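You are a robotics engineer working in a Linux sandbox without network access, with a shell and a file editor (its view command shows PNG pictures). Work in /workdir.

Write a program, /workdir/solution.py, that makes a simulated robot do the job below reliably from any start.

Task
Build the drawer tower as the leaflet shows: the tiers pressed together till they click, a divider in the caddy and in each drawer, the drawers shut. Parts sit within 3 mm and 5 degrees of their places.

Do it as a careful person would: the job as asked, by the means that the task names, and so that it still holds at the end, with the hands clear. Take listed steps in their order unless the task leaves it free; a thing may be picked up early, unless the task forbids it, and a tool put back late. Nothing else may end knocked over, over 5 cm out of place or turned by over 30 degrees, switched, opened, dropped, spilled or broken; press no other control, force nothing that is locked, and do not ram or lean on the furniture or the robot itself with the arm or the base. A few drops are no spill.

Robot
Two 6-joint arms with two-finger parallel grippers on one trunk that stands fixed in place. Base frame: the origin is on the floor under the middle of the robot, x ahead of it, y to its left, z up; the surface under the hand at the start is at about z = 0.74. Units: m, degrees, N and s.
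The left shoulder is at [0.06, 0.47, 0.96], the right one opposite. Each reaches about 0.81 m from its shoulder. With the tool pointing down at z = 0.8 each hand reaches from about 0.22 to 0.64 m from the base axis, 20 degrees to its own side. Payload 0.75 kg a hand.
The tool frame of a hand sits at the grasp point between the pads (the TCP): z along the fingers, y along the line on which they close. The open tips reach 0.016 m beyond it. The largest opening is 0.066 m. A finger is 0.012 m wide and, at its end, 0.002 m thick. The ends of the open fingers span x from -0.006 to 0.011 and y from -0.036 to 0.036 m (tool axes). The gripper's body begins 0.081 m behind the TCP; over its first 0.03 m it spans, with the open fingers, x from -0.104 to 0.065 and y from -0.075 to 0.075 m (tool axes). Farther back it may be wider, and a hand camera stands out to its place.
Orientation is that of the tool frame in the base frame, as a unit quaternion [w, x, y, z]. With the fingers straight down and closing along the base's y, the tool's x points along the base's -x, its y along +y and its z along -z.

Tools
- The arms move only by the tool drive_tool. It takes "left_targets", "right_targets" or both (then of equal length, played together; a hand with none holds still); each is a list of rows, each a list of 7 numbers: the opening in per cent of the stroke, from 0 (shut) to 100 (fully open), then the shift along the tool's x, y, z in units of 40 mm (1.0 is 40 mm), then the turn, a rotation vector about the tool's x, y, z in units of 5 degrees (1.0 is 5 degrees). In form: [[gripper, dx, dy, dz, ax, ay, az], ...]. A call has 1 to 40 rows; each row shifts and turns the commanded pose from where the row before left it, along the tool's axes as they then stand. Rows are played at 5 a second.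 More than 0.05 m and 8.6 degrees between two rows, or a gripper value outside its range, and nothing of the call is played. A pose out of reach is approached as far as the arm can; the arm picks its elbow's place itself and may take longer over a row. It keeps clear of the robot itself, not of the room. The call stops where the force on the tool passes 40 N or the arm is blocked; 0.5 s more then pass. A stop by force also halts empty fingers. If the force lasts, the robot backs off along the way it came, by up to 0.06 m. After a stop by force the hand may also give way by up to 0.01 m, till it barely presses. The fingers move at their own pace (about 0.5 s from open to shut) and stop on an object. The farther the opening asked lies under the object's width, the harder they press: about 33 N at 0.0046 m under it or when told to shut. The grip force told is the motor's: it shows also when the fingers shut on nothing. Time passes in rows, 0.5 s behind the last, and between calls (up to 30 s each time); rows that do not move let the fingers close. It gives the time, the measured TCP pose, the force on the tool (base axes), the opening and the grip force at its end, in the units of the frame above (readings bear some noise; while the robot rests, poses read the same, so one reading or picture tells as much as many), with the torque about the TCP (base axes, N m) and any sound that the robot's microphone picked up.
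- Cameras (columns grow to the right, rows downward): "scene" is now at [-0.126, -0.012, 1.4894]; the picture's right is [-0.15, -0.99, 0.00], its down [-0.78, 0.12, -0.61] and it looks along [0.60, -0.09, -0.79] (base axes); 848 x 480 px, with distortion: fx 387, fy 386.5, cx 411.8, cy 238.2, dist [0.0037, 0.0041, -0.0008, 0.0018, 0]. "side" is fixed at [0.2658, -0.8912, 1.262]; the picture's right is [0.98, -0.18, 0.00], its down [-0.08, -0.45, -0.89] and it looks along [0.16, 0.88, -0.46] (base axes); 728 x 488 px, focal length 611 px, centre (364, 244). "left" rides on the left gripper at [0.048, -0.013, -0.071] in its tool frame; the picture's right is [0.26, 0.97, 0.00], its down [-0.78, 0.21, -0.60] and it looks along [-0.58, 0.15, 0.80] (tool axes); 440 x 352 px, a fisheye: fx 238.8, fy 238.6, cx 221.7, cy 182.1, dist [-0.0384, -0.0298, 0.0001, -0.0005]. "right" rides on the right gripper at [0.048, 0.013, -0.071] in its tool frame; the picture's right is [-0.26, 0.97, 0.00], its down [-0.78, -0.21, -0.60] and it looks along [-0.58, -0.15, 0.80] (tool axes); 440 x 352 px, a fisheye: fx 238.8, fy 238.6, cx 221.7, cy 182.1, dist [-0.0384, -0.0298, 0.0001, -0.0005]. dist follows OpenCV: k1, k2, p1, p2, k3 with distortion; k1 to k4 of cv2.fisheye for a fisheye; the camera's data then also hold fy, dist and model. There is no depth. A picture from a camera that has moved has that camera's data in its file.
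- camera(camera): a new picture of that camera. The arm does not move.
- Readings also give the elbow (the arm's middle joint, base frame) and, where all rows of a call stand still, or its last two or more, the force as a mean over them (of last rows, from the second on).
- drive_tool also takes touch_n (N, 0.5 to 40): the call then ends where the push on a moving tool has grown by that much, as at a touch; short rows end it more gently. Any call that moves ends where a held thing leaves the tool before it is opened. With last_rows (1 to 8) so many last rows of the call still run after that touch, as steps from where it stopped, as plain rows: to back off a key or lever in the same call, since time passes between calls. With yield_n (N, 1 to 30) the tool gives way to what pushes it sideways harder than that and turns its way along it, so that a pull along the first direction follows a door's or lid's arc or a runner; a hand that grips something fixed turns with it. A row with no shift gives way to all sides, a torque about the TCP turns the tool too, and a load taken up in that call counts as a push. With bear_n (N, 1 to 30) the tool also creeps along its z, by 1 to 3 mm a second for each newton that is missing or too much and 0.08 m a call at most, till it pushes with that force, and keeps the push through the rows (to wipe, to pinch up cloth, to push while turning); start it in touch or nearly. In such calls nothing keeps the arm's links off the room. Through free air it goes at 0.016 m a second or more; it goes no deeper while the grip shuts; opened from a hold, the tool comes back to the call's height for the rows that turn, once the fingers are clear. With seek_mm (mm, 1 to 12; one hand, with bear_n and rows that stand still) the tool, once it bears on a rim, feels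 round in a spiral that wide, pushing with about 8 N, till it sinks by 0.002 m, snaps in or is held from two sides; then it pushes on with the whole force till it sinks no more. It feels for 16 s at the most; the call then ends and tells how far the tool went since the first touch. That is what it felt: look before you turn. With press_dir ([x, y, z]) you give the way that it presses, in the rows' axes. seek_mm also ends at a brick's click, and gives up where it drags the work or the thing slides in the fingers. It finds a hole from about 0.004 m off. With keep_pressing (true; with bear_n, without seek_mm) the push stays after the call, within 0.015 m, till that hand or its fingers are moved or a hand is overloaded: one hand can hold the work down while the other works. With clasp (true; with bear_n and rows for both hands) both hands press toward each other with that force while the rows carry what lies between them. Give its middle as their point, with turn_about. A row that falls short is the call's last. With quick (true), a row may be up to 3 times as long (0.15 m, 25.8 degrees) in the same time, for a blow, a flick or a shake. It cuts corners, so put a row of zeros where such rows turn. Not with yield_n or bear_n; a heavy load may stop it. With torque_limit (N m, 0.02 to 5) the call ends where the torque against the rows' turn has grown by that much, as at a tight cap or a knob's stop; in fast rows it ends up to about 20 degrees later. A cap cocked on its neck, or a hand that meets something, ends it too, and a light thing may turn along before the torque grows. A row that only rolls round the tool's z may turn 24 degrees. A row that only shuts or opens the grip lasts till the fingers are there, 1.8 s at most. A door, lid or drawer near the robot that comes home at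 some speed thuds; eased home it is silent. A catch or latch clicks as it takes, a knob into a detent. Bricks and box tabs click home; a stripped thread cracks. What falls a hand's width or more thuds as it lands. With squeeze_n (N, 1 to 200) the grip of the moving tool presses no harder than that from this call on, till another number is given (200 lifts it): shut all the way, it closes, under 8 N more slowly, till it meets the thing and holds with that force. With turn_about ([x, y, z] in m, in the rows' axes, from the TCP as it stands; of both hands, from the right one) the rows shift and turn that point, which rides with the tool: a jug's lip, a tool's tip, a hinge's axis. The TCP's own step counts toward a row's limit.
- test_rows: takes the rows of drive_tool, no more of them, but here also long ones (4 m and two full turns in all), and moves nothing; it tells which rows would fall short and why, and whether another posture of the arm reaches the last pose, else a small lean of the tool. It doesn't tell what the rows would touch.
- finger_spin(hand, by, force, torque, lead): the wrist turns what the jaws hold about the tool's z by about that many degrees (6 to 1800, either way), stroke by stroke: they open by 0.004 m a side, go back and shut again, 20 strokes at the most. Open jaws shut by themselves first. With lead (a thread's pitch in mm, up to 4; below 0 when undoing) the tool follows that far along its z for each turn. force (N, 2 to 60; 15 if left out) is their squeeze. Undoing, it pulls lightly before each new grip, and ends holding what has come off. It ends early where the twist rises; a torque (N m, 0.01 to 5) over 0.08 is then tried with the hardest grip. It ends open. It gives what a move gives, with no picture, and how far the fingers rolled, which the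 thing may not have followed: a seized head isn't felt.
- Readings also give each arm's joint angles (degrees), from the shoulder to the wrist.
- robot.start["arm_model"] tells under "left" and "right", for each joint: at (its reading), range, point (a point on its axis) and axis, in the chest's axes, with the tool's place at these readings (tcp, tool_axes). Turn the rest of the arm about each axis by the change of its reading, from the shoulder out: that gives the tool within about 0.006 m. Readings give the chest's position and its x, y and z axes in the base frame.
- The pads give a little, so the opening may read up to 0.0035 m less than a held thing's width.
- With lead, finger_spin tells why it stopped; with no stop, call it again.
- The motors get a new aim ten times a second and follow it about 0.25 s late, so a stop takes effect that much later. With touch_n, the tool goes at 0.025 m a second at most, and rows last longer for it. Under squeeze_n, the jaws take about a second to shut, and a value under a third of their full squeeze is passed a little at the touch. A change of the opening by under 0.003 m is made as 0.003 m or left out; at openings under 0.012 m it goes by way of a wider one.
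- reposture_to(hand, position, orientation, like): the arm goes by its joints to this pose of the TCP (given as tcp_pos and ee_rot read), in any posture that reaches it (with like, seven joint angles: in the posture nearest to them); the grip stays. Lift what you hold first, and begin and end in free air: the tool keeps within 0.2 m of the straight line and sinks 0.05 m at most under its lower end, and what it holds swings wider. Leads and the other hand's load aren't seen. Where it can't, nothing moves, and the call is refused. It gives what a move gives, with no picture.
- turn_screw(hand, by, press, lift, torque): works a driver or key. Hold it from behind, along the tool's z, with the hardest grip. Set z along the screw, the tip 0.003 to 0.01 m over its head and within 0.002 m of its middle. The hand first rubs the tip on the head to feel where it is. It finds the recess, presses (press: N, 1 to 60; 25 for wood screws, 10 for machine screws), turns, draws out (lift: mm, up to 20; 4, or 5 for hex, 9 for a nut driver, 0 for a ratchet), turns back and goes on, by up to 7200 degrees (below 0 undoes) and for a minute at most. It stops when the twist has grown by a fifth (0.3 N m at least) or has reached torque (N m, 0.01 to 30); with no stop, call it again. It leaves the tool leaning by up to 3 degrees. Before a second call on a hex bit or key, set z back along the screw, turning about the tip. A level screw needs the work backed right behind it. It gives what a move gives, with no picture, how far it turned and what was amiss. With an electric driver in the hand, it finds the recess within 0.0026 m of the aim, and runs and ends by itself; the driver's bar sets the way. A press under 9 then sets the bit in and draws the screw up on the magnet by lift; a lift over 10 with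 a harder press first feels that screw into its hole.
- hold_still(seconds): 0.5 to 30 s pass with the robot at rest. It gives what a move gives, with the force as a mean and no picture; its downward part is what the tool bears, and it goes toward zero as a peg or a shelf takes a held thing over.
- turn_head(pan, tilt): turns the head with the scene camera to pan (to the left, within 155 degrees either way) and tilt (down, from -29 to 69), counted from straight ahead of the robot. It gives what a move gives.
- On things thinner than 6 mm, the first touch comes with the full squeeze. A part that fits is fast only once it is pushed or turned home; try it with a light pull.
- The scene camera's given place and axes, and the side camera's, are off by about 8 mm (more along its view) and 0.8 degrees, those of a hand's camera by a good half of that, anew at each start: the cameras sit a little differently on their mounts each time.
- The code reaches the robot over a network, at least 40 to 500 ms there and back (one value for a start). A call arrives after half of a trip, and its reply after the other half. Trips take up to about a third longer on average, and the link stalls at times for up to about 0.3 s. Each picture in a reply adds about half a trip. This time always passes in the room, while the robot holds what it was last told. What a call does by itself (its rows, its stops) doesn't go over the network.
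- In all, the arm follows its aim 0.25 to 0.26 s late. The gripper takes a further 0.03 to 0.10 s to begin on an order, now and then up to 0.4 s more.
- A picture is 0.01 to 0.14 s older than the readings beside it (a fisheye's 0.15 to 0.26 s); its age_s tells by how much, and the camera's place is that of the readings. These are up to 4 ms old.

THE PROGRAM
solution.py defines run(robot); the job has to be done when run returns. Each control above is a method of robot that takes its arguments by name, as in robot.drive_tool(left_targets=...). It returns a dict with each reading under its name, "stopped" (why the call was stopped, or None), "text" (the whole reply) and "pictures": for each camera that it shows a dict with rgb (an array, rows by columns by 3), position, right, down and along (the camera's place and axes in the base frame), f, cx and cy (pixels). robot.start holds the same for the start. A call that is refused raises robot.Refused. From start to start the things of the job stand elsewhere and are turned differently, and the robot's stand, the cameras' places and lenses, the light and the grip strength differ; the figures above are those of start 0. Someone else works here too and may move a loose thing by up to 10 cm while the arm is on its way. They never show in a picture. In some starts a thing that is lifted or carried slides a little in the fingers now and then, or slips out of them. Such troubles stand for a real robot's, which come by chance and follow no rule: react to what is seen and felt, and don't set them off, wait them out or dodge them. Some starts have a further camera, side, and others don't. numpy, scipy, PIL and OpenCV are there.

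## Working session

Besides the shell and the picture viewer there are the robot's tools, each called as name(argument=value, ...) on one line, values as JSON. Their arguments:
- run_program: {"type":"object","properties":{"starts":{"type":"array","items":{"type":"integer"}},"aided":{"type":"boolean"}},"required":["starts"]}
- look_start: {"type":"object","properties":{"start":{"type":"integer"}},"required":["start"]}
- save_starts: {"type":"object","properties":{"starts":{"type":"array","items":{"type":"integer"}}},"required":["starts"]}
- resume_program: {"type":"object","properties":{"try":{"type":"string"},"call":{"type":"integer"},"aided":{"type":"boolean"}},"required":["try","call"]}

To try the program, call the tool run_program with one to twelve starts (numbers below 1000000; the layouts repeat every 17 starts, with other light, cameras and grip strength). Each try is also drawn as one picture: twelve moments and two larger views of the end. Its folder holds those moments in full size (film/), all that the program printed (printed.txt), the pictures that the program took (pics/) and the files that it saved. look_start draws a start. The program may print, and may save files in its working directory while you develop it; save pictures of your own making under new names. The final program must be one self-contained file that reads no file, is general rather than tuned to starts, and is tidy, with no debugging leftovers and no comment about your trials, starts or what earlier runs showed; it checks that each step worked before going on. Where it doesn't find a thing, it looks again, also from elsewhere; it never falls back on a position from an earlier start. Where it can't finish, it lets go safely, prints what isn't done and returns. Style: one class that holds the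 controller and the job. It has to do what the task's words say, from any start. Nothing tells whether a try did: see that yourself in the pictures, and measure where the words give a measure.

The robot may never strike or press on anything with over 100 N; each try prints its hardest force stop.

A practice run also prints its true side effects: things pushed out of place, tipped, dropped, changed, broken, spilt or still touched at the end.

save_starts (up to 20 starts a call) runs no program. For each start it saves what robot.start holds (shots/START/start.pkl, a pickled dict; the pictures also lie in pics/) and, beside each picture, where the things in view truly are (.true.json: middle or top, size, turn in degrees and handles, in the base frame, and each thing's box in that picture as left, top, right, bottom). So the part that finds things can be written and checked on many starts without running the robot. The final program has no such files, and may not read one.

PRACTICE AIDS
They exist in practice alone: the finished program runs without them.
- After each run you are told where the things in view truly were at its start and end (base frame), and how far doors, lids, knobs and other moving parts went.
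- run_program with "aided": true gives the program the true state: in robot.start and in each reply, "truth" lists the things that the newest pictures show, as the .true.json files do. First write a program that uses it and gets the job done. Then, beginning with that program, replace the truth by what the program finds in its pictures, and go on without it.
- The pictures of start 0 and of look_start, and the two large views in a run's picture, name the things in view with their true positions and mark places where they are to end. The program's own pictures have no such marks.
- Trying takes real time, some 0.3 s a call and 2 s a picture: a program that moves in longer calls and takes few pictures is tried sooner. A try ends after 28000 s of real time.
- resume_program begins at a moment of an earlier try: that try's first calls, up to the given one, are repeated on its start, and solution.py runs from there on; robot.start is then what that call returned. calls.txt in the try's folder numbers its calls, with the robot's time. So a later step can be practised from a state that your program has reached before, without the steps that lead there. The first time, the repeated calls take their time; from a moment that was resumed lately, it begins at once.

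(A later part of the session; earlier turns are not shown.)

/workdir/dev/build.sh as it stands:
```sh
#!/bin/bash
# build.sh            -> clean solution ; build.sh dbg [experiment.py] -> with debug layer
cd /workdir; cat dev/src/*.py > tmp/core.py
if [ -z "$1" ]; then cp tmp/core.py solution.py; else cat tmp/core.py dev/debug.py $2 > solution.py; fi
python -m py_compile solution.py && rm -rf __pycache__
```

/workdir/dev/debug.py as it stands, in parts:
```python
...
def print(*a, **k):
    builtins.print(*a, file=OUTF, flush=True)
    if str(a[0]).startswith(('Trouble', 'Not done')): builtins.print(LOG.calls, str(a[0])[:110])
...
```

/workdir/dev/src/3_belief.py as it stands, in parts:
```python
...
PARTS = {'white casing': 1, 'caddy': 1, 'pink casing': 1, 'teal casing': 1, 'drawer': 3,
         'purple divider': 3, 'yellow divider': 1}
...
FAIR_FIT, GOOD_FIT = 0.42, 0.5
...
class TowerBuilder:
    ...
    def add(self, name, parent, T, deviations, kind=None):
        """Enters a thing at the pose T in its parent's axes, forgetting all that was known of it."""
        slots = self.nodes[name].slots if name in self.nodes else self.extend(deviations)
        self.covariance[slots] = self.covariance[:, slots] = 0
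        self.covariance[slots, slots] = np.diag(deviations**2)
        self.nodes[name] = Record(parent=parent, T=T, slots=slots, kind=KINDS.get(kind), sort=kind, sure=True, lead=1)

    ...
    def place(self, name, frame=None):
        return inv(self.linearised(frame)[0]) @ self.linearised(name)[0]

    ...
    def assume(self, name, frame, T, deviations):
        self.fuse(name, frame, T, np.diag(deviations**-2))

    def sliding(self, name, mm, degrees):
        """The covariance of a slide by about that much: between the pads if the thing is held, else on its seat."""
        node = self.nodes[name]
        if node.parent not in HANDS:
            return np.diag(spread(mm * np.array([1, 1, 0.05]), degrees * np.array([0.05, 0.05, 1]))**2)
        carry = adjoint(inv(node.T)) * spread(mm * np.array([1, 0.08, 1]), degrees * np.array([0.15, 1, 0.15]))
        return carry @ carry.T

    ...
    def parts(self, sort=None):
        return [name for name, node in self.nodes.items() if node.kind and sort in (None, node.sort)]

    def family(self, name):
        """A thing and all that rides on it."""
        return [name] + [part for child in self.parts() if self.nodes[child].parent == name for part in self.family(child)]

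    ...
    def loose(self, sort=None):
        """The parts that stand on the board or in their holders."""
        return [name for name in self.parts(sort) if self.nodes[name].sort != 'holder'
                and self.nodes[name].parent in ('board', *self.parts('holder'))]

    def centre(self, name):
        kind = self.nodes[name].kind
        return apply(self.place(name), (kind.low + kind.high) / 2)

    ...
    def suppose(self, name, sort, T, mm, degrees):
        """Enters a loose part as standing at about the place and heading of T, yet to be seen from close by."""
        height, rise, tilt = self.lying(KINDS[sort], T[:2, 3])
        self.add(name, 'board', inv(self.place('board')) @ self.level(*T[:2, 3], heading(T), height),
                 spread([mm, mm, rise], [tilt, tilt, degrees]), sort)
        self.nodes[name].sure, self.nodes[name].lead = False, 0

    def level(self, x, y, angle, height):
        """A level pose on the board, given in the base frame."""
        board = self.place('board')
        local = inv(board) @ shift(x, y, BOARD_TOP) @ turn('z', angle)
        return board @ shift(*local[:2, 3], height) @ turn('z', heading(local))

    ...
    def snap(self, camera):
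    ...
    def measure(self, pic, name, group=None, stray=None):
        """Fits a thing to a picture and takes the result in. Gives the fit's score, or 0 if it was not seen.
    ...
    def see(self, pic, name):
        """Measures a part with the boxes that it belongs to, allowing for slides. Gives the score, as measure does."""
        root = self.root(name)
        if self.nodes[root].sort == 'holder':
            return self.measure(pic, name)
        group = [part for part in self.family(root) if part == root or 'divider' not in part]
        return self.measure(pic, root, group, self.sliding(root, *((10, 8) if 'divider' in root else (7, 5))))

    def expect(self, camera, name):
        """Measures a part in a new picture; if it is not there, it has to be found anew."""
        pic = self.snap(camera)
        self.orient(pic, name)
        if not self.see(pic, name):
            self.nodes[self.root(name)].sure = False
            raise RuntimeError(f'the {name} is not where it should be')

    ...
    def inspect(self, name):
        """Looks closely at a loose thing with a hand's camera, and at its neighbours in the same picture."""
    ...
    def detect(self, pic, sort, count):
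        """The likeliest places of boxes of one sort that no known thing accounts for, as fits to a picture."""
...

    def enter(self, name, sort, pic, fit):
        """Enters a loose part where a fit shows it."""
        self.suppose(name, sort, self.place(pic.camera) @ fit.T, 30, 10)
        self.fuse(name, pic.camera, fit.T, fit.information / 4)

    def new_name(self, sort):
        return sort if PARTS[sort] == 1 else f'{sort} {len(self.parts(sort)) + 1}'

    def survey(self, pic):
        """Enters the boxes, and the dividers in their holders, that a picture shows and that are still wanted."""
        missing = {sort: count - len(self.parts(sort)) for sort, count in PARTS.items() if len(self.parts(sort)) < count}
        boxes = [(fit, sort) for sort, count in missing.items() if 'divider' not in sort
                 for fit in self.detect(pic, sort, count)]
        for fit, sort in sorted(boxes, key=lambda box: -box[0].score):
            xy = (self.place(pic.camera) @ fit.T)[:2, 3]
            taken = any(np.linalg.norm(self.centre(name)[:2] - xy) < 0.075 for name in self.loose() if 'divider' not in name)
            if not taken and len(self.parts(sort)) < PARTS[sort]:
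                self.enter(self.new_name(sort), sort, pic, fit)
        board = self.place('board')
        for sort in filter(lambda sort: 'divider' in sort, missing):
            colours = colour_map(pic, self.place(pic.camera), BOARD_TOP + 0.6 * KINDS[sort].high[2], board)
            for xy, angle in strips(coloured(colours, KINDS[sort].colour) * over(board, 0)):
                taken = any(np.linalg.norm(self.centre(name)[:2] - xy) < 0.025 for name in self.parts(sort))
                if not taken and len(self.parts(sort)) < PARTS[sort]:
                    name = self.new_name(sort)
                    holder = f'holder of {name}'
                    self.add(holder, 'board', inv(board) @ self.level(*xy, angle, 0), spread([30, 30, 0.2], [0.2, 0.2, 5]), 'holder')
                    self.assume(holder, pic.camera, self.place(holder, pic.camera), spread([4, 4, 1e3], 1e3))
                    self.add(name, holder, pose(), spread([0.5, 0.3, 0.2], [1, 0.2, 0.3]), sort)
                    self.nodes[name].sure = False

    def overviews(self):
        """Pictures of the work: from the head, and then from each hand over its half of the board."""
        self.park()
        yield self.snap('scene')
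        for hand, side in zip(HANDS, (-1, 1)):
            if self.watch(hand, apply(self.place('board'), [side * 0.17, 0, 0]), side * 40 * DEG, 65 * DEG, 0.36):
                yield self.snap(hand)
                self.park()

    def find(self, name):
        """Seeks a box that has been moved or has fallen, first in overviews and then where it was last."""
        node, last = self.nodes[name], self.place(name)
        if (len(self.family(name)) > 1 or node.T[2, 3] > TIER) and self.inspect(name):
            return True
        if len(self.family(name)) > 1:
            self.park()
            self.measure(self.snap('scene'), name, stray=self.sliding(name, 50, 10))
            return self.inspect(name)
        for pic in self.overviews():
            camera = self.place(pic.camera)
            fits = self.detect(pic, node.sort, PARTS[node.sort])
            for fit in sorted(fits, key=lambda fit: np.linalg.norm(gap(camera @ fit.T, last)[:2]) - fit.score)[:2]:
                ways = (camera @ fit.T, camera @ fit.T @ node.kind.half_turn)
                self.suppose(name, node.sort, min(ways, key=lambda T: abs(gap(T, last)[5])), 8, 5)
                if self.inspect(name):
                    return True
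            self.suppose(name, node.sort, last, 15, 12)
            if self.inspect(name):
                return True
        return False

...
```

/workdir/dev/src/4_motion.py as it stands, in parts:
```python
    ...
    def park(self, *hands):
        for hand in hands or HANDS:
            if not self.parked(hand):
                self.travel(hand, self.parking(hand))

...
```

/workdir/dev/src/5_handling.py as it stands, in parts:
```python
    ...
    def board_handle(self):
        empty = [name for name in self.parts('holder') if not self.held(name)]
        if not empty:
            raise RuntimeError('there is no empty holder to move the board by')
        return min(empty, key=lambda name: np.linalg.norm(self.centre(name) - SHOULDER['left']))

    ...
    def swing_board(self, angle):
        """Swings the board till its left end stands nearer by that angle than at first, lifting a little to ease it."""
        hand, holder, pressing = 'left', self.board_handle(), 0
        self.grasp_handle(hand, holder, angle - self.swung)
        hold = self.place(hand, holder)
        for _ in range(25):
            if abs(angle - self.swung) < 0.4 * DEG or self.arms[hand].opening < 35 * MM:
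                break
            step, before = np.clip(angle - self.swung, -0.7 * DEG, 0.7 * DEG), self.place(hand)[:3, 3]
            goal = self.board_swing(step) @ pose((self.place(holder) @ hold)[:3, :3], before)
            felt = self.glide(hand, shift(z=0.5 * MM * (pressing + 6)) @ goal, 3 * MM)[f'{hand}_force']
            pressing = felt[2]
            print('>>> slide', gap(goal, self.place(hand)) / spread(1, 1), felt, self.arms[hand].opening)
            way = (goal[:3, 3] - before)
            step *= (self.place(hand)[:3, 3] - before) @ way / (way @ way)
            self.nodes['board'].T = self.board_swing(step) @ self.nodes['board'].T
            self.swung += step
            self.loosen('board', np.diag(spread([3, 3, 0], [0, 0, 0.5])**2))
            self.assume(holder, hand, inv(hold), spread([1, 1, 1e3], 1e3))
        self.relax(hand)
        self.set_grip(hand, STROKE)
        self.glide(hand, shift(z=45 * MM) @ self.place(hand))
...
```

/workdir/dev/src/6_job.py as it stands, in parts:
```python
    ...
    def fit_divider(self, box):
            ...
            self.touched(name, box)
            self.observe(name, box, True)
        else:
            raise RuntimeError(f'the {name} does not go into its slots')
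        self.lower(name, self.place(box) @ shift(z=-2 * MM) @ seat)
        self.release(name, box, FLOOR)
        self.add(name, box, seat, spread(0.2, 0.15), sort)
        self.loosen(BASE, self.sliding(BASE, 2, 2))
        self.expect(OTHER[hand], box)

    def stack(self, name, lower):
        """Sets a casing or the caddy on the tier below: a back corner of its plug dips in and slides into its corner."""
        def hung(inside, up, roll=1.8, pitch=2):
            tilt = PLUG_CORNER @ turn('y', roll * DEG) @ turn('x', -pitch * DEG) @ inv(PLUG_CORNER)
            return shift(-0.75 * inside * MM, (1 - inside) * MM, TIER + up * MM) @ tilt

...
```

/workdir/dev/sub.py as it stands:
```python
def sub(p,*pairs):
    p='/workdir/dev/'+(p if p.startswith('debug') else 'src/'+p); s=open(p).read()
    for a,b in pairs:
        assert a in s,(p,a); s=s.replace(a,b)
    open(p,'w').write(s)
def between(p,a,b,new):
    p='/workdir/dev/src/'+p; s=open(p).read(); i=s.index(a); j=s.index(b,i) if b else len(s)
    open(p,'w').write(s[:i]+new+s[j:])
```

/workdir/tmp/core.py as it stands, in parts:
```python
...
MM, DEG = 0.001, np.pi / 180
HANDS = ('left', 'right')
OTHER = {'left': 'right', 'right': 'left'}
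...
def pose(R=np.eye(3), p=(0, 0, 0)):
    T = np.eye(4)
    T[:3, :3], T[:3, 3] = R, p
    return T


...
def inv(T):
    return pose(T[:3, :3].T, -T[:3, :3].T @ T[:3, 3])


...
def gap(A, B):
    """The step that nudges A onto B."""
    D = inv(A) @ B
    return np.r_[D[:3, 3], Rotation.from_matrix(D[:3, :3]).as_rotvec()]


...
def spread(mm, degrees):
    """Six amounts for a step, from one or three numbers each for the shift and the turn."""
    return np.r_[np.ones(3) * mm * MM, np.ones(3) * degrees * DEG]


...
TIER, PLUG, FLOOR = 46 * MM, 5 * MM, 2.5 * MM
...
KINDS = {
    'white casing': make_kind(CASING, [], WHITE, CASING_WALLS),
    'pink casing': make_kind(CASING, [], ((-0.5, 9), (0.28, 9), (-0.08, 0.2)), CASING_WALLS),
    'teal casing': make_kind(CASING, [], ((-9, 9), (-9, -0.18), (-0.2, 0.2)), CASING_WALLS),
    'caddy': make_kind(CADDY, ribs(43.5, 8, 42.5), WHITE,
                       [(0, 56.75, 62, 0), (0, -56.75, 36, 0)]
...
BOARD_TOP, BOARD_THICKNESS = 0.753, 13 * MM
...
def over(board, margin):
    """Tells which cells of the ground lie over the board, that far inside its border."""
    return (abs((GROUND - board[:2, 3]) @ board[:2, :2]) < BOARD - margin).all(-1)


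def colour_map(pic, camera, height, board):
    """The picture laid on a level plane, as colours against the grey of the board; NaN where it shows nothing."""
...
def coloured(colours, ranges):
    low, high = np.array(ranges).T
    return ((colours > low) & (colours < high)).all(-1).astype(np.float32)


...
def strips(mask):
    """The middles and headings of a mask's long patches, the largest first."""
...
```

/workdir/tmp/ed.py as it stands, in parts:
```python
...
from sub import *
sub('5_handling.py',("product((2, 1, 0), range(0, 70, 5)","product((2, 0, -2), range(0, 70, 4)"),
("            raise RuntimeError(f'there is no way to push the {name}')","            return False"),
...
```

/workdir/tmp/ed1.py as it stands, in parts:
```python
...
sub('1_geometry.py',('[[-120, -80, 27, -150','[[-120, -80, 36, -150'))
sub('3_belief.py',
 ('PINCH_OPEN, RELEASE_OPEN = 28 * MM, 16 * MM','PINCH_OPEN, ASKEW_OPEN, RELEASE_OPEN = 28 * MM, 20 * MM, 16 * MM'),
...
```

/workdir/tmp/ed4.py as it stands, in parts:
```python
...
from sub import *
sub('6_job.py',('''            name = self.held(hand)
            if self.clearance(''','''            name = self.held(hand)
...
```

```bash
cd /workdir; grep -h '>>> slide\|== back' runs/041_start{87,96}/dbg.txt | cut -c10-32,50-90
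```

```text
 [-1.67 -0.58  0.73  0.17.8, -13.4, -12.9] 0.0499
 [-1.26 -0.54  0.65  0.17.3, -13.9, -11.9] 0.0499
 [-1.68 -0.72  1.4   0.19.6, -15.5, -10.6] 0.0499
 [-1.27 -0.46  0.7   0.18.8, -15.4, -8.8] 0.0499
 [-0.03  0.1  -0.09 -0.17.1, -14.6, -8.1] 0.0499
 [-1.11 -0.81  0.7   0.14.4, -10.5, -8.0] 0.0499
 [-0.24  0.29  0.12  0.17.2, -12.3, -6.6] 0.0499
 [-0.03  0.55 -0.06  0.16.1, -13.1, -6.2] 0.0499
 [-0.37  0.38 -0.03 -0.16.2, -11.2, -7.7] 0.0499
 [-0.35  0.7   0.38 -0.17.2, -13.4, -7.7] 0.0499
call 82 t 191.6
 [ 6.1   1.95 -3.48 -0.-21.1, 17.2, 13.9] 0.0499
 [ 3.14  0.84 -3.48 -0.-10.8, 10.3, -11.1] 0.0499
 [ 0.44 -0.54  1.3   0.-17.8, 12.8, 7.9] 0.0499
 [ 1.52  0.24 -1.2  -0.-15.7, 12.7, -4.0] 0.0499
 [ 0.2  -0.28 -0.53 -0.-17.1, 12.8, -1.5] 0.0499
 [ 2.2   0.47 -1.1  -0.-15.6, 11.4, -1.2] 0.0499
 [ 0.24  0.5  -0.22  0.-16.6, 14.1, -6.1] 0.0499
 [ 0.14 -0.29 -0.26 -0.-19.5, 16.2, -4.9] 0.0499
 [ 0.09  0.32 -0.47 -0.-19.6, 16.4, -5.2] 0.0499
 [ 0.45  0.02 -0.44 -0.-19.2, 14.7, -3.0] 0.0499
 [ 0.07  0.4  -0.56  0.-19.0, 15.7, -5.7] 0.0499
 [-0.71 -0.31 -0.25  0.18.2, -15.8, -12.1] 0.0499
 [-1.82 -1.    0.86  0.18.5, -15.4, -9.6] 0.0499
 [-1.33 -0.41  1.34  0.18.0, -13.2, -10.1] 0.0499
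 [-1.03 -0.78  0.82 -0.17.6, -14.3, -8.9] 0.0499
 [ 0.13  0.41 -0.77  0.16.9, -14.4, -8.0] 0.0499
 [-1.49 -0.67  1.35  0.17.4, -13.2, -8.3] 0.0499
 [-0.04  0.72 -0.21 -0.17.6, -13.6, -7.0] 0.0499
 [ 0.06  0.4  -0.15 -0.16.5, -14.0, -6.6] 0.0499
 [-1.92 -0.36  1.56  0.17.3, -12.8, -6.5] 0.0499
 [ 1.27  0.98 -0.84 -0.16.3, -12.1, -8.4] 0.0499
 [-0.72  0.12  0.31  0.17.5, -12.3, -2.3] 0.0499
 [ 1.01  1.   -0.85  0.15.5, -12.1, -0.8] 0.0499
call 80 t 185.0
```

```bash
cd /workdir; cat > tmp/e.py <<'EOF'
import sys; sys.path.insert(0,'dev')
from sub import *
sub('5_handling.py',("'left', self.board_handle(), 0\n","'left', self.board_handle(), 9 if angle < self.swung else -5\n"),
 ("-0.7 * DEG, 0.7 * DEG","-0.5 * DEG, 0.5 * DEG"),("for _ in range(25):\n            if abs(angle - self.swung) < 0.4","for _ in range(30):\n            if abs(angle - self.swung) < 0.3"),
 ("way = (goal[:3, 3] - before)","way = goal[:3, 3] - before"))
between('3_belief.py',"        board = self.place('board')\n        for sort in filter(","    def overviews",'''        for sort in filter(lambda sort: 'divider' in sort, missing):
            for T in self.spot_dividers(pic, sort, self.parts(sort))[:missing[sort]]:
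                name = self.new_name(sort)
                holder = f'holder of {name}'
                self.add(holder, 'board', inv(self.place('board')) @ T, spread([30, 30, 0.2], [0.2, 0.2, 5]), 'holder')
                self.assume(holder, pic.camera, self.place(holder, pic.camera), spread([4, 4, 1e3], 1e3))
                self.add(name, holder, pose(), spread([0.5, 0.3, 0.2], [1, 0.2, 0.3]), sort)
                self.nodes[name].sure = False

''')
sub('3_belief.py',("    def enter(self, name, sort, pic, fit):",'''    def spot_dividers(self, pic, sort, known):
        """The poses of the strips of a divider's colour that a picture shows on the board, but for the known parts."""
        board, taken, found = self.place('board'), [self.centre(name)[:2] for name in known], []
        colours = colour_map(pic, self.place(pic.camera), BOARD_TOP + 0.6 * KINDS[sort].high[2], board)
        for xy, angle in strips(coloured(colours, KINDS[sort].colour) * over(board, 0)):
            if all(np.linalg.norm(place - xy) > 0.025 for place in taken):
                taken.append(xy)
                found.append(self.level(*xy, angle, 0))
        return found

    def enter(self, name, sort, pic, fit):'''))
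between('3_belief.py',"    def find(self, name):",None,'''    def sightings(self, pic, name):
        """The poses at which a picture may show a lost part, the likeliest first."""
        node, last, camera = self.nodes[name], self.place(name), self.place(pic.camera)
        if 'divider' in name:
            return self.spot_dividers(pic, node.sort, set(self.parts(node.sort)) - {name})
        fits = sorted(self.detect(pic, node.sort, PARTS[node.sort]),
                      key=lambda fit: np.linalg.norm(gap(camera @ fit.T, last)[:2]) - fit.score)
        return [min(camera @ fit.T, camera @ fit.T @ node.kind.half_turn, key=lambda T: abs(gap(T, last)[5])) for fit in fits]

    def find(self, name):
        """Seeks a part that has been moved or has fallen, in overviews and where it was last."""
        node, last = self.nodes[name], self.place(name)
        if (len(self.family(name)) > 1 or node.T[2, 3] > TIER or 'divider' in name) and self.inspect(name):
            return True
        if len(self.family(name)) > 1:
            self.park()
            self.measure(self.snap('scene'), name, stray=self.sliding(name, 50, 10))
            return self.inspect(name)
        for pic in self.overviews():
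            for T in self.sightings(pic, name)[:2]:
                self.suppose(name, node.sort, T, 8, 5)
                if self.inspect(name):
                    return True
            self.suppose(name, node.sort, last, 15, 12)
            if self.inspect(name):
                return True
        return False

    def review(self):
        """Looks over the board, and finds anew whatever is no longer where it was."""
        self.park()
        pic = self.snap('scene')
        for name in self.loose():
            if 'divider' not in name and self.nodes[name].sure:
                self.nodes[name].sure = self.measure(pic, name) > GOOD_FIT
        for name in self.loose():
            if not self.nodes[name].sure and not self.find(name):
                raise RuntimeError(f'the {name} is nowhere to be found')
''')
sub('6_job.py',("""        self.expect(OTHER[hand], box)
""","""        self.expect(OTHER[hand], box)
        for camera in HANDS:
            pic = self.snap(camera)
            self.see(pic, box)
            fit = self.fit(pic, [name])
            print('>>> stands', camera, name, fit and (round(fit.score, 2), round(fit.size), gap(self.place(name, pic.camera), fit.T) / spread(1, 1)))
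"""))
EOF
python tmp/e.py; dev/build.sh dbg
```

```text
(no output)
```

run_program(starts=[102,103,104,106,112,113,114,115,116,117,105,118], aided=true)

```text
start 102: the program ran to its end; ended at 1754 s after 816 calls; force stops 3, the hardest at 40 N; side effects: none; picture: runs/042_start102/film.png
truly, at the start (base frame, m): small cream drawer middle [0.388, 0.112, 0.773], turned 83.0 degrees; low purple divider middle [0.501, 0.124, 0.767], turned -102.0 degrees; small cream drawer middle [0.434, 0.315, 0.773], turned 81.0 degrees; low purple divider middle [0.548, 0.114, 0.767], turned -102.0 degrees; small cream drawer middle [0.577, 0.276, 0.773], turned 172.0 degrees; low purple divider middle [0.595, 0.104, 0.767], turned -102.0 degrees; tall yellow divider middle [0.486, -0.19, 0.776], turned -102.0 degrees; pink casing middle [0.319, -0.362, 0.778], turned -40.0 degrees; teal casing middle [0.36, -0.165, 0.778], turned 60.0 degrees; white brush caddy middle [0.483, -0.411, 0.786], turned -19.0 degrees; white casing middle [0.474, -0.029, 0.778], turned -102.0 degrees; grey work board middle [0.43, -0.02, 0.752], turned -102.0 degrees; drawer tower leaflet middle [0.785, -0.062, 0.873], turned -108.0 degrees
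truly, at the end (base frame, m): small cream drawer middle [0.338, -0.027, 0.781], turned 176.0 degrees; low purple divider middle [0.336, -0.041, 0.778], turned -4.0 degrees; small cream drawer middle [0.337, -0.028, 0.827], turned 176.0 degrees; low purple divider middle [0.337, -0.042, 0.824], turned -4.0 degrees; small cream drawer middle [0.338, -0.029, 0.873], turned 176.0 degrees; low purple divider middle [0.336, -0.042, 0.871], turned -4.0 degrees; tall yellow divider middle [0.337, -0.051, 0.922], turned 176.0 degrees; pink casing middle [0.337, -0.043, 0.824], turned 176.0 degrees; teal casing middle [0.337, -0.043, 0.871], turned 176.0 degrees; white brush caddy middle [0.337, -0.043, 0.925], turned 176.0 degrees
663 Trouble: the left arm stopped: stopped in row 1 (left hand): the force on the tool passed its limit at 40 N (t
685 Trouble: the caddy does not click.
706 Trouble: the caddy does not click.
726 Trouble: the right arm stopped: stopped in row 2 (right hand): the force on the tool passed its limit at 40 N 
751 Trouble: the caddy does not click.
772 Trouble: the caddy does not click.
794 Trouble: the caddy does not click.
813 Trouble: the right arm stopped: stopped in row 2 (right hand): the force on the tool passed its limit at 40 N 
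816 Not done: shutting the drawers.

start 103: the program ran to its end; ended at 1821 s after 892 calls; force stops 3, the hardest at 50 N; side effects: none; picture: runs/042_start103/film.png
truly, at the start (base frame, m): small cream drawer middle [0.367, 0.158, 0.773], turned 152.0 degrees; low purple divider middle [0.518, 0.12, 0.767], turned -100.0 degrees; small cream drawer middle [0.428, 0.347, 0.773], turned 65.0 degrees; low purple divider middle [0.565, 0.111, 0.767], turned -100.0 degrees; small cream drawer middle [0.593, 0.277, 0.773], turned 61.0 degrees; low purple divider middle [0.612, 0.103, 0.767], turned -100.0 degrees; tall yellow divider middle [0.512, -0.194, 0.776], turned -100.0 degrees; pink casing middle [0.318, -0.393, 0.776], turned -155.0 degrees; teal casing middle [0.338, -0.044, 0.778], turned -107.0 degrees; white brush caddy middle [0.513, -0.393, 0.786], turned 35.0 degrees; grey work board middle [0.451, -0.026, 0.752], turned -100.0 degrees; white casing middle [0.495, -0.034, 0.778], turned -100.0 degrees
truly, at the end (base frame, m): small cream drawer middle [0.334, -0.018, 0.78], turned 180.0 degrees; low purple divider middle [0.334, -0.032, 0.778], turned 0.0 degrees; small cream drawer middle [0.333, -0.02, 0.826], turned 180.0 degrees; low purple divider middle [0.333, -0.033, 0.824], turned 0.0 degrees; small cream drawer middle [0.332, -0.021, 0.872], turned 179.0 degrees; low purple divider middle [0.332, -0.034, 0.87], turned -1.0 degrees; tall yellow divider middle [0.332, -0.042, 0.921], turned 179.0 degrees; pink casing middle [0.334, -0.035, 0.824], turned 179.0 degrees; teal casing middle [0.333, -0.034, 0.87], turned 179.0 degrees; white brush caddy middle [0.332, -0.034, 0.924], turned 179.0 degrees
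35 Trouble: the teal casing is not where it should be.
700 Trouble: the left arm stopped: stopped in row 3 (left hand): the force on the tool passed its limit at 40 N (t
754 Trouble: the left arm stopped: stopped in row 1 (left hand): the force on the tool passed its limit at 50 N (t
774 Trouble: the caddy does not click.
794 Trouble: the caddy does not click.
814 Trouble: the caddy does not click.
832 Trouble: the caddy does not click.
849 Trouble: the caddy does not click.
868 Trouble: the right arm stopped: stopped in row 2 (right hand): the force on the tool passed its limit at 40 N 
891 Trouble: the caddy does not click.
892 Not done: shutting the drawers.

start 104: the program ran to its end; ended at 1662 s after 830 calls; force stops 7, the hardest at 42 N; side effects: none; picture: runs/042_start104/film.png
truly, at the start (base frame, m): small cream drawer middle [0.378, 0.095, 0.773], turned -124.0 degrees; low purple divider middle [0.536, 0.103, 0.767], turned -104.0 degrees; small cream drawer middle [0.465, 0.338, 0.773], turned 25.0 degrees; low purple divider middle [0.582, 0.092, 0.767], turned -104.0 degrees; small cream drawer middle [0.613, 0.228, 0.773], turned -102.0 degrees; low purple divider middle [0.629, 0.08, 0.767], turned -104.0 degrees; tall yellow divider middle [0.51, -0.21, 0.776], turned -104.0 degrees; pink casing middle [0.286, -0.363, 0.778], turned -122.0 degrees; teal casing middle [0.326, -0.151, 0.778], turned 170.0 degrees; white brush caddy middle [0.5, -0.425, 0.786], turned -144.0 degrees; grey work board middle [0.46, -0.038, 0.752], turned -104.0 degrees; white casing middle [0.504, -0.049, 0.778], turned -104.0 degrees
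truly, at the end (base frame, m): small cream drawer middle [0.367, -0.009, 0.781], turned 156.0 degrees; low purple divider middle [0.361, -0.021, 0.778], turned -24.0 degrees; small cream drawer middle [0.365, -0.011, 0.873], turned 156.0 degrees; low purple divider middle [0.361, -0.024, 0.825], turned -24.0 degrees; small cream drawer middle [0.366, -0.011, 0.827], turned 156.0 degrees; low purple divider middle [0.359, -0.023, 0.871], turned -24.0 degrees; tall yellow divider middle [0.356, -0.03, 0.922], turned 156.0 degrees; pink casing middle [0.36, -0.023, 0.825], turned 156.0 degrees; teal casing middle [0.36, -0.023, 0.871], turned 156.0 degrees; white brush caddy middle [0.36, -0.023, 0.925], turned 156.0 degrees
664 Trouble: the left arm stopped: stopped in row 2 (left hand): the force on the tool passed its limit at 40 N (t
687 Trouble: the left arm stopped: stopped in row 3 (left hand): the force on the tool passed its limit at 40 N (t
706 Trouble: the left arm stopped: stopped in row 4 (left hand): the force on the tool passed its limit at 42 N (t
730 Trouble: the left arm stopped: stopped in row 2 (left hand): the force on the tool passed its limit at 40 N (t
750 Trouble: the left arm stopped: stopped in row 7 (left hand): the force on the tool passed its limit at 40 N (t
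779 Trouble: the left arm stopped: stopped in row 7 (left hand): the force on the tool passed its limit at 40 N (t
809 Trouble: the left arm stopped: stopped in row 12 (left hand): the force on the tool passed its limit at 40 N (
829 Trouble: the white casing is nowhere to be found.
830 Not done: putting the board back, shutting the drawers.

start 106: the program ran to its end; ended at 1640 s after 878 calls; force stops 2, the hardest at 44 N; side effects: none; picture: runs/042_start106/film.png
truly, at the start (base frame, m): small cream drawer middle [0.431, 0.183, 0.773], turned -89.0 degrees; low purple divider middle [0.553, 0.169, 0.767], turned -92.0 degrees; small cream drawer middle [0.426, 0.362, 0.773], turned 139.0 degrees; low purple divider middle [0.601, 0.167, 0.767], turned -92.0 degrees; small cream drawer middle [0.591, 0.404, 0.77], turned -169.0 degrees; low purple divider middle [0.649, 0.165, 0.767], turned -92.0 degrees; tall yellow divider middle [0.59, -0.143, 0.776], turned -92.0 degrees; pink casing middle [0.383, -0.272, 0.778], turned -178.0 degrees; teal casing middle [0.405, -0.03, 0.778], turned -69.0 degrees; white brush caddy middle [0.582, -0.323, 0.786], turned -144.0 degrees; grey work board middle [0.507, 0.016, 0.752], turned -92.0 degrees; white casing middle [0.552, 0.014, 0.778], turned -92.0 degrees
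truly, at the end (base frame, m): small cream drawer middle [0.413, -0.05, 0.781], turned -178.0 degrees; low purple divider middle [0.414, -0.064, 0.778], turned 2.0 degrees; small cream drawer middle [0.414, -0.05, 0.827], turned -178.0 degrees; low purple divider middle [0.414, -0.064, 0.824], turned 2.0 degrees; small cream drawer middle [0.413, -0.05, 0.873], turned -178.0 degrees; low purple divider middle [0.414, -0.063, 0.871], turned 2.0 degrees; tall yellow divider middle [0.415, -0.076, 0.922], turned -178.0 degrees; pink casing middle [0.414, -0.068, 0.824], turned -178.0 degrees; teal casing middle [0.414, -0.068, 0.871], turned -178.0 degrees; white brush caddy middle [0.414, -0.068, 0.925], turned -178.0 degrees
190 Trouble: the pink casing is not where it should be.
720 Trouble: the left arm stopped: stopped in row 1 (left hand): the force on the tool passed its limit at 44 N (t
746 Trouble: the caddy does not click.
770 Trouble: the caddy does not click.
797 Trouble: the caddy does not click.
817 Trouble: the right arm stopped: stopped in row 2 (right hand): the force on the tool passed its limit at 40 N 
837 Trouble: the caddy does not click.
858 Trouble: the caddy does not click.
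877 Trouble: the caddy does not click.
878 Not done: shutting the drawers.

start 112: the program ran to its end; ended at 1663 s after 827 calls; force stops 3, the hardest at 41 N; side effects: none; picture: runs/042_start112/film.png
truly, at the start (base frame, m): small cream drawer middle [0.392, 0.094, 0.773], turned -146.0 degrees; low purple divider middle [0.535, 0.18, 0.767], turned -90.0 degrees; small cream drawer middle [0.441, 0.34, 0.773], turned -45.0 degrees; low purple divider middle [0.583, 0.18, 0.767], turned -90.0 degrees; small cream drawer middle [0.601, 0.415, 0.769], turned 93.0 degrees; low purple divider middle [0.631, 0.18, 0.767], turned -90.0 degrees; tall yellow divider middle [0.585, -0.13, 0.776], turned -90.0 degrees; pink casing middle [0.402, -0.366, 0.775], turned -111.0 degrees; teal casing middle [0.394, -0.091, 0.778], turned 71.0 degrees; white brush caddy middle [0.603, -0.358, 0.785], turned 15.0 degrees; grey work board middle [0.495, 0.025, 0.752], turned -90.0 degrees; white casing middle [0.54, 0.025, 0.778], turned -90.0 degrees
truly, at the end (base frame, m): small cream drawer middle [0.399, -0.039, 0.781], turned -176.0 degrees; low purple divider middle [0.4, -0.053, 0.778], turned 4.0 degrees; small cream drawer middle [0.398, -0.038, 0.827], turned -176.0 degrees; low purple divider middle [0.399, -0.051, 0.824], turned 4.0 degrees; small cream drawer middle [0.398, -0.039, 0.873], turned -176.0 degrees; low purple divider middle [0.399, -0.052, 0.871], turned 4.0 degrees; tall yellow divider middle [0.401, -0.062, 0.922], turned -176.0 degrees; pink casing middle [0.4, -0.055, 0.824], turned -176.0 degrees; teal casing middle [0.4, -0.055, 0.871], turned -176.0 degrees; white brush caddy middle [0.4, -0.055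, 0.925], turned -176.0 degrees
663 Trouble: the left arm stopped: stopped in row 1 (left hand): the force on the tool passed its limit at 41 N (t
687 Trouble: the caddy does not click.
708 Trouble: the caddy does not click.
728 Trouble: the right arm stopped: stopped in row 2 (right hand): the force on the tool passed its limit at 40 N 
754 Trouble: the caddy does not click.
779 Trouble: the caddy does not click.
802 Trouble: the caddy does not click.
824 Trouble: the right arm stopped: stopped in row 2 (right hand): the force on the tool passed its limit at 40 N 
827 Not done: shutting the drawers.

start 113: the program ran to its end; ended at 1363 s after 731 calls; force stops 0; side effects: none; picture: runs/042_start113/film.png
truly, at the start (base frame, m): small cream drawer middle [0.415, 0.148, 0.773], turned 171.0 degrees; low purple divider middle [0.564, 0.112, 0.767], turned -102.0 degrees; small cream drawer middle [0.484, 0.336, 0.773], turned -157.0 degrees; low purple divider middle [0.611, 0.102, 0.767], turned -102.0 degrees; small cream drawer middle [0.616, 0.248, 0.773], turned -14.0 degrees; low purple divider middle [0.658, 0.092, 0.767], turned -102.0 degrees; tall yellow divider middle [0.549, -0.202, 0.776], turned -102.0 degrees; pink casing middle [0.385, -0.339, 0.778], turned 107.0 degrees; teal casing middle [0.396, -0.095, 0.778], turned 159.0 degrees; white brush caddy middle [0.543, -0.416, 0.786], turned -103.0 degrees; grey work board middle [0.493, -0.032, 0.752], turned -102.0 degrees; white casing middle [0.537, -0.041, 0.778], turned -102.0 degrees
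truly, at the end (base frame, m): small cream drawer middle [0.358, -0.197, 0.781], turned 175.0 degrees; low purple divider middle [0.357, -0.21, 0.778], turned -5.0 degrees; small cream drawer middle [0.356, -0.207, 0.873], turned 175.0 degrees; low purple divider middle [0.355, -0.218, 0.825], turned -5.0 degrees; small cream drawer middle [0.357, -0.205, 0.827], turned 175.0 degrees; low purple divider middle [0.355, -0.221, 0.871], turned -5.0 degrees; tall yellow divider middle [0.355, -0.229, 0.922], turned 175.0 degrees; pink casing middle [0.356, -0.22, 0.825], turned 175.0 degrees; teal casing middle [0.356, -0.22, 0.871], turned 175.0 degrees; white brush caddy middle [0.356, -0.22, 0.925], turned 175.0 degrees; white casing middle [0.356, -0.22, 0.778], turned 175.0 degrees; grey work board middle [0.444, -0.23, 0.752], turned -104.0 degrees
700 Trouble: the right arm finds no free way.
704 Trouble: the right arm finds no free way.
708 Trouble: the right arm finds no free way.
712 Trouble: the right arm finds no free way.
716 Trouble: the right arm finds no free way.
720 Trouble: the right arm finds no free way.
724 Trouble: the right arm finds no free way.
728 Trouble: the right arm finds no free way.
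731 Not done: putting the board back, shutting the drawers.

start 114: the program ran to its end; ended at 2257 s after 1024 calls; force stops 10, the hardest at 42 N; side effects: none; picture: runs/042_start114/film.png
truly, at the start (base frame, m): small cream drawer middle [0.404, 0.088, 0.773], turned 56.0 degrees; low purple divider middle [0.558, 0.138, 0.767], turned -97.0 degrees; small cream drawer middle [0.439, 0.363, 0.773], turned -150.0 degrees; low purple divider middle [0.606, 0.132, 0.767], turned -97.0 degrees; small cream drawer middle [0.623, 0.354, 0.772], turned 149.0 degrees; low purple divider middle [0.654, 0.126, 0.767], turned -97.0 degrees; tall yellow divider middle [0.569, -0.176, 0.776], turned -97.0 degrees; pink casing middle [0.34, -0.379, 0.776], turned 20.0 degrees; teal casing middle [0.473, -0.217, 0.778], turned -178.0 degrees; white brush caddy middle [0.636, -0.334, 0.785], turned 106.0 degrees; grey work board middle [0.499, -0.011, 0.752], turned -97.0 degrees; white casing middle [0.544, -0.017, 0.778], turned -97.0 degrees
truly, at the end (base frame, m): small cream drawer middle [0.357, -0.032, 0.78], turned -180.0 degrees; low purple divider middle [0.357, -0.045, 0.777], turned 0.0 degrees; small cream drawer middle [0.357, -0.038, 0.826], turned -179.0 degrees; low purple divider middle [0.357, -0.051, 0.823], turned 1.0 degrees; small cream drawer middle [0.356, -0.04, 0.872], turned -180.0 degrees; low purple divider middle [0.356, -0.053, 0.869], turned 0.0 degrees; tall yellow divider middle [0.355, -0.062, 0.921], turned 180.0 degrees; pink casing middle [0.357, -0.054, 0.823], turned -180.0 degrees; teal casing middle [0.356, -0.054, 0.869], turned -180.0 degrees; white brush caddy middle [0.355, -0.053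, 0.924], turned 180.0 degrees
59 Trouble: the drawer 2 is not where it should be.
211 Trouble: the pink casing sits on the rim of the white casing.
571 Trouble: the right arm finds no free way.
572 Trouble: the right arm finds no free way.
573 Trouble: the right arm finds no free way.
628 Trouble: the yellow divider has slid in the fingers.
708 Trouble: the left arm stopped: stopped in row 2 (left hand): the force on the tool passed its limit at 40 N (t
725 Trouble: the left arm stopped: stopped in row 2 (left hand): the force on the tool passed its limit at 40 N (t
749 Trouble: the left arm stopped: stopped in row 3 (left hand): the force on the tool passed its limit at 40 N (t
769 Trouble: the left arm stopped: stopped in row 3 (left hand): the force on the tool passed its limit at 40 N (t
789 Trouble: the left arm stopped: stopped in row 4 (left hand): the force on the tool passed its limit at 40 N (t
814 Trouble: the left arm stopped: stopped in row 3 (left hand): the force on the tool passed its limit at 40 N (t
834 Trouble: the left arm stopped: stopped in row 3 (left hand): the force on the tool passed its limit at 40 N (t
861 Trouble: the left arm stopped: stopped in row 1 (left hand): the force on the tool passed its limit at 42 N (t
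885 Trouble: the right arm stopped: stopped in row 2 (right hand): the force on the tool passed its limit at 40 N 
908 Trouble: the right arm stopped: stopped in row 2 (right hand): the force on the tool passed its limit at 40 N 
934 Trouble: the caddy does not click.
959 Trouble: the caddy does not click.
980 Trouble: the caddy does not click.
1001 Trouble: the caddy does not click.
1023 Trouble: the caddy does not click.
1024 Not done: shutting the drawers.

start 115: the program ran to its end; ended at 1531 s after 756 calls; force stops 4, the hardest at 40 N; side effects: none; picture: runs/042_start115/film.png
truly, at the start (base frame, m): small cream drawer middle [0.368, 0.151, 0.773], turned 58.0 degrees; low purple divider middle [0.5, 0.137, 0.767], turned -99.0 degrees; small cream drawer middle [0.393, 0.303, 0.773], turned 106.0 degrees; low purple divider middle [0.548, 0.13, 0.767], turned -99.0 degrees; small cream drawer middle [0.573, 0.29, 0.773], turned 37.0 degrees; low purple divider middle [0.595, 0.122, 0.767], turned -99.0 degrees; tall yellow divider middle [0.501, -0.177, 0.776], turned -99.0 degrees; pink casing middle [0.298, -0.359, 0.778], turned 86.0 degrees; teal casing middle [0.371, -0.197, 0.778], turned -23.0 degrees; white brush caddy middle [0.536, -0.397, 0.786], turned 22.0 degrees; white casing middle [0.481, -0.017, 0.778], turned -99.0 degrees; grey work board middle [0.437, -0.01, 0.752], turned -99.0 degrees
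truly, at the end (base frame, m): small cream drawer middle [0.342, -0.027, 0.781], turned 177.0 degrees; low purple divider middle [0.342, -0.04, 0.778], turned -3.0 degrees; small cream drawer middle [0.342, -0.028, 0.827], turned 177.0 degrees; low purple divider middle [0.341, -0.041, 0.824], turned -3.0 degrees; small cream drawer middle [0.342, -0.03, 0.873], turned 177.0 degrees; low purple divider middle [0.341, -0.043, 0.871], turned -3.0 degrees; tall yellow divider middle [0.342, -0.052, 0.922], turned 177.0 degrees; pink casing middle [0.341, -0.044, 0.824], turned 177.0 degrees; teal casing middle [0.341, -0.044, 0.871], turned 177.0 degrees; white brush caddy middle [0.341, -0.044, 0.925], turned 177.0 degrees
609 Trouble: the left arm stopped: stopped in row 1 (left hand): the force on the tool passed its limit at 40 N (t
630 Trouble: the caddy does not click.
650 Trouble: the caddy does not click.
669 Trouble: the right arm stopped: stopped in row 2 (right hand): the force on the tool passed its limit at 40 N 
689 Trouble: the right arm stopped: stopped in row 2 (right hand): the force on the tool passed its limit at 40 N 
710 Trouble: the right arm stopped: stopped in row 2 (right hand): the force on the tool passed its limit at 40 N 
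733 Trouble: the caddy does not click.
755 Trouble: the caddy does not click.
756 Not done: shutting the drawers.

start 116: the program ran to its end; ended at 1728 s after 968 calls; force stops 4, the hardest at 40 N; side effects: none; picture: runs/042_start116/film.png
truly, at the start (base frame, m): small cream drawer middle [0.345, 0.104, 0.773], turned -175.0 degrees; low purple divider middle [0.491, 0.121, 0.767], turned -98.0 degrees; small cream drawer middle [0.443, 0.285, 0.773], turned -147.0 degrees; low purple divider middle [0.539, 0.114, 0.767], turned -98.0 degrees; small cream drawer middle [0.601, 0.233, 0.773], turned -112.0 degrees; low purple divider middle [0.586, 0.108, 0.767], turned -98.0 degrees; tall yellow divider middle [0.499, -0.193, 0.776], turned -98.0 degrees; pink casing middle [0.338, -0.323, 0.778], turned -78.0 degrees; teal casing middle [0.323, -0.067, 0.778], turned 176.0 degrees; white brush caddy middle [0.498, -0.389, 0.786], turned -46.0 degrees; grey work board middle [0.43, -0.028, 0.752], turned -98.0 degrees; white casing middle [0.475, -0.034, 0.778], turned -98.0 degrees
truly, at the end (base frame, m): small cream drawer middle [0.35, -0.028, 0.781], turned 176.0 degrees; low purple divider middle [0.349, -0.041, 0.778], turned -4.0 degrees; small cream drawer middle [0.349, -0.029, 0.827], turned 176.0 degrees; low purple divider middle [0.348, -0.042, 0.824], turned -4.0 degrees; small cream drawer middle [0.349, -0.031, 0.873], turned 176.0 degrees; low purple divider middle [0.348, -0.044, 0.871], turned -4.0 degrees; tall yellow divider middle [0.348, -0.051, 0.922], turned 176.0 degrees; pink casing middle [0.349, -0.044, 0.824], turned 176.0 degrees; teal casing middle [0.349, -0.044, 0.871], turned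 176.0 degrees; white brush caddy middle [0.349, -0.044, 0.925], turned 176.0 degrees
639 Trouble: the purple divider 3 does not go into its slots.
818 Trouble: the left arm stopped: stopped in row 1 (left hand): the force on the tool passed its limit at 40 N (t
842 Trouble: the right arm stopped: stopped in row 2 (right hand): the force on the tool passed its limit at 40 N 
865 Trouble: the caddy does not click.
884 Trouble: the caddy does not click.
906 Trouble: the caddy does not click.
924 Trouble: the right arm stopped: stopped in row 2 (right hand): the force on the tool passed its limit at 40 N 
944 Trouble: the right arm stopped: stopped in row 2 (right hand): the force on the tool passed its limit at 40 N 
967 Trouble: the caddy does not click.
968 Not done: shutting the drawers.

start 117: the program ran to its end; ended at 1504 s after 828 calls; force stops 3, the hardest at 45 N; side effects: none; picture: runs/042_start117/film.png
truly, at the start (base frame, m): small cream drawer middle [0.366, 0.123, 0.773], turned -48.0 degrees; low purple divider middle [0.535, 0.169, 0.767], turned -100.0 degrees; small cream drawer middle [0.413, 0.334, 0.773], turned 75.0 degrees; low purple divider middle [0.582, 0.161, 0.767], turned -100.0 degrees; small cream drawer middle [0.584, 0.359, 0.773], turned 43.0 degrees; low purple divider middle [0.63, 0.153, 0.767], turned -100.0 degrees; tall yellow divider middle [0.531, -0.145, 0.776], turned -100.0 degrees; pink casing middle [0.333, -0.346, 0.775], turned -96.0 degrees; teal casing middle [0.355, -0.115, 0.778], turned 86.0 degrees; white brush caddy middle [0.6, -0.303, 0.784], turned 57.0 degrees; grey work board middle [0.469, 0.023, 0.752], turned -100.0 degrees; white casing middle [0.513, 0.016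, 0.778], turned -100.0 degrees
truly, at the end (base frame, m): small cream drawer middle [0.371, -0.057, 0.781], turned 175.0 degrees; low purple divider middle [0.37, -0.07, 0.778], turned -5.0 degrees; small cream drawer middle [0.371, -0.058, 0.827], turned 175.0 degrees; low purple divider middle [0.369, -0.071, 0.824], turned -5.0 degrees; small cream drawer middle [0.371, -0.059, 0.873], turned 175.0 degrees; low purple divider middle [0.369, -0.072, 0.871], turned -5.0 degrees; tall yellow divider middle [0.37, -0.081, 0.922], turned 175.0 degrees; pink casing middle [0.37, -0.073, 0.824], turned 175.0 degrees; teal casing middle [0.37, -0.073, 0.871], turned 175.0 degrees; white brush caddy middle [0.37, -0.073, 0.925], turned 175.0 degrees
681 Trouble: the left arm stopped: stopped in row 1 (left hand): the force on the tool passed its limit at 45 N (t
703 Trouble: the caddy does not click.
723 Trouble: the caddy does not click.
741 Trouble: the caddy does not click.
760 Trouble: the right arm stopped: stopped in row 2 (right hand): the force on the tool passed its limit at 40 N 
783 Trouble: the caddy does not click.
805 Trouble: the caddy does not click.
825 Trouble: the right arm stopped: stopped in row 2 (right hand): the force on the tool passed its limit at 40 N 
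828 Not done: shutting the drawers.

start 105: the program ran to its end; ended at 1634 s after 813 calls; force stops 3, the hardest at 43 N; side effects: none; picture: runs/042_start105/film.png
truly, at the start (base frame, m): small cream drawer middle [0.343, 0.215, 0.773], turned -84.0 degrees; low purple divider middle [0.467, 0.212, 0.767], turned -87.0 degrees; small cream drawer middle [0.293, 0.39, 0.773], turned 173.0 degrees; low purple divider middle [0.514, 0.215, 0.767], turned -87.0 degrees; small cream drawer middle [0.487, 0.414, 0.773], turned -14.0 degrees; low purple divider middle [0.562, 0.217, 0.767], turned -87.0 degrees; tall yellow divider middle [0.533, -0.095, 0.776], turned -87.0 degrees; pink casing middle [0.345, -0.244, 0.778], turned 99.0 degrees; teal casing middle [0.325, 0.047, 0.778], turned 161.0 degrees; white brush caddy middle [0.632, -0.264, 0.784], turned -169.0 degrees; grey work board middle [0.435, 0.055, 0.752], turned -87.0 degrees; white casing middle [0.48, 0.058, 0.778], turned -87.0 degrees
truly, at the end (base frame, m): small cream drawer middle [0.355, -0.035, 0.781], turned 177.0 degrees; low purple divider middle [0.355, -0.049, 0.778], turned -3.0 degrees; small cream drawer middle [0.355, -0.036, 0.827], turned 177.0 degrees; low purple divider middle [0.354, -0.049, 0.824], turned -3.0 degrees; small cream drawer middle [0.354, -0.038, 0.873], turned 176.0 degrees; low purple divider middle [0.353, -0.052, 0.871], turned -4.0 degrees; tall yellow divider middle [0.354, -0.06, 0.922], turned 176.0 degrees; pink casing middle [0.354, -0.052, 0.824], turned 176.0 degrees; teal casing middle [0.354, -0.052, 0.871], turned 176.0 degrees; white brush caddy middle [0.354, -0.052, 0.925], turned 176.0 degrees
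398 Trouble: the teal casing sits on the rim of the pink casing.
662 Trouble: the left arm stopped: stopped in row 1 (left hand): the force on the tool passed its limit at 43 N (t
685 Trouble: the caddy does not click.
705 Trouble: the caddy does not click.
725 Trouble: the caddy does not click.
746 Trouble: the caddy does not click.
765 Trouble: the right arm stopped: stopped in row 2 (right hand): the force on the tool passed its limit at 40 N 
790 Trouble: the caddy does not click.
810 Trouble: the right arm stopped: stopped in row 2 (right hand): the force on the tool passed its limit at 40 N 
813 Not done: shutting the drawers.

start 118: the program ran to its end; ended at 1590 s after 793 calls; force stops 1, the hardest at 41 N; side effects: none; picture: runs/042_start118/film.png
truly, at the start (base frame, m): small cream drawer middle [0.311, 0.215, 0.773], turned -113.0 degrees; low purple divider middle [0.411, 0.228, 0.767], turned -88.0 degrees; small cream drawer middle [0.261, 0.413, 0.773], turned 70.0 degrees; low purple divider middle [0.459, 0.23, 0.767], turned -88.0 degrees; small cream drawer middle [0.446, 0.402, 0.773], turned -174.0 degrees; low purple divider middle [0.507, 0.232, 0.767], turned -88.0 degrees; tall yellow divider middle [0.474, -0.08, 0.776], turned -88.0 degrees; pink casing middle [0.349, -0.324, 0.775], turned -179.0 degrees; teal casing middle [0.359, -0.139, 0.778], turned -124.0 degrees; white brush caddy middle [0.53, -0.232, 0.786], turned 138.0 degrees; white casing middle [0.422, 0.073, 0.778], turned -88.0 degrees; grey work board middle [0.377, 0.071, 0.752], turned -88.0 degrees; drawer tower leaflet middle [0.731, 0.16, 0.873], turned -77.0 degrees
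truly, at the end (base frame, m): small cream drawer middle [0.301, -0.001, 0.781], turned 178.0 degrees; low purple divider middle [0.301, -0.014, 0.778], turned -2.0 degrees; small cream drawer middle [0.301, -0.005, 0.827], turned 179.0 degrees; low purple divider middle [0.3, -0.018, 0.824], turned -1.0 degrees; small cream drawer middle [0.301, -0.005, 0.873], turned 179.0 degrees; low purple divider middle [0.301, -0.019, 0.871], turned -1.0 degrees; tall yellow divider middle [0.3, -0.026, 0.922], turned 179.0 degrees; pink casing middle [0.301, -0.018, 0.824], turned 179.0 degrees; teal casing middle [0.301, -0.018, 0.871], turned 179.0 degrees; white brush caddy middle [0.301, -0.018, 0.925], turned 179.0 degrees
188 Trouble: the pink casing has slid in the fingers.
191 Trouble: the pink casing has slipped out of the fingers.
650 Trouble: the left arm stopped: stopped in row 1 (left hand): the force on the tool passed its limit at 41 N (t
670 Trouble: the caddy does not click.
689 Trouble: the caddy does not click.
709 Trouble: the caddy does not click.
731 Trouble: the caddy does not click.
753 Trouble: the caddy does not click.
773 Trouble: the caddy does not click.
792 Trouble: the caddy does not click.
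793 Not done: shutting the drawers.
```

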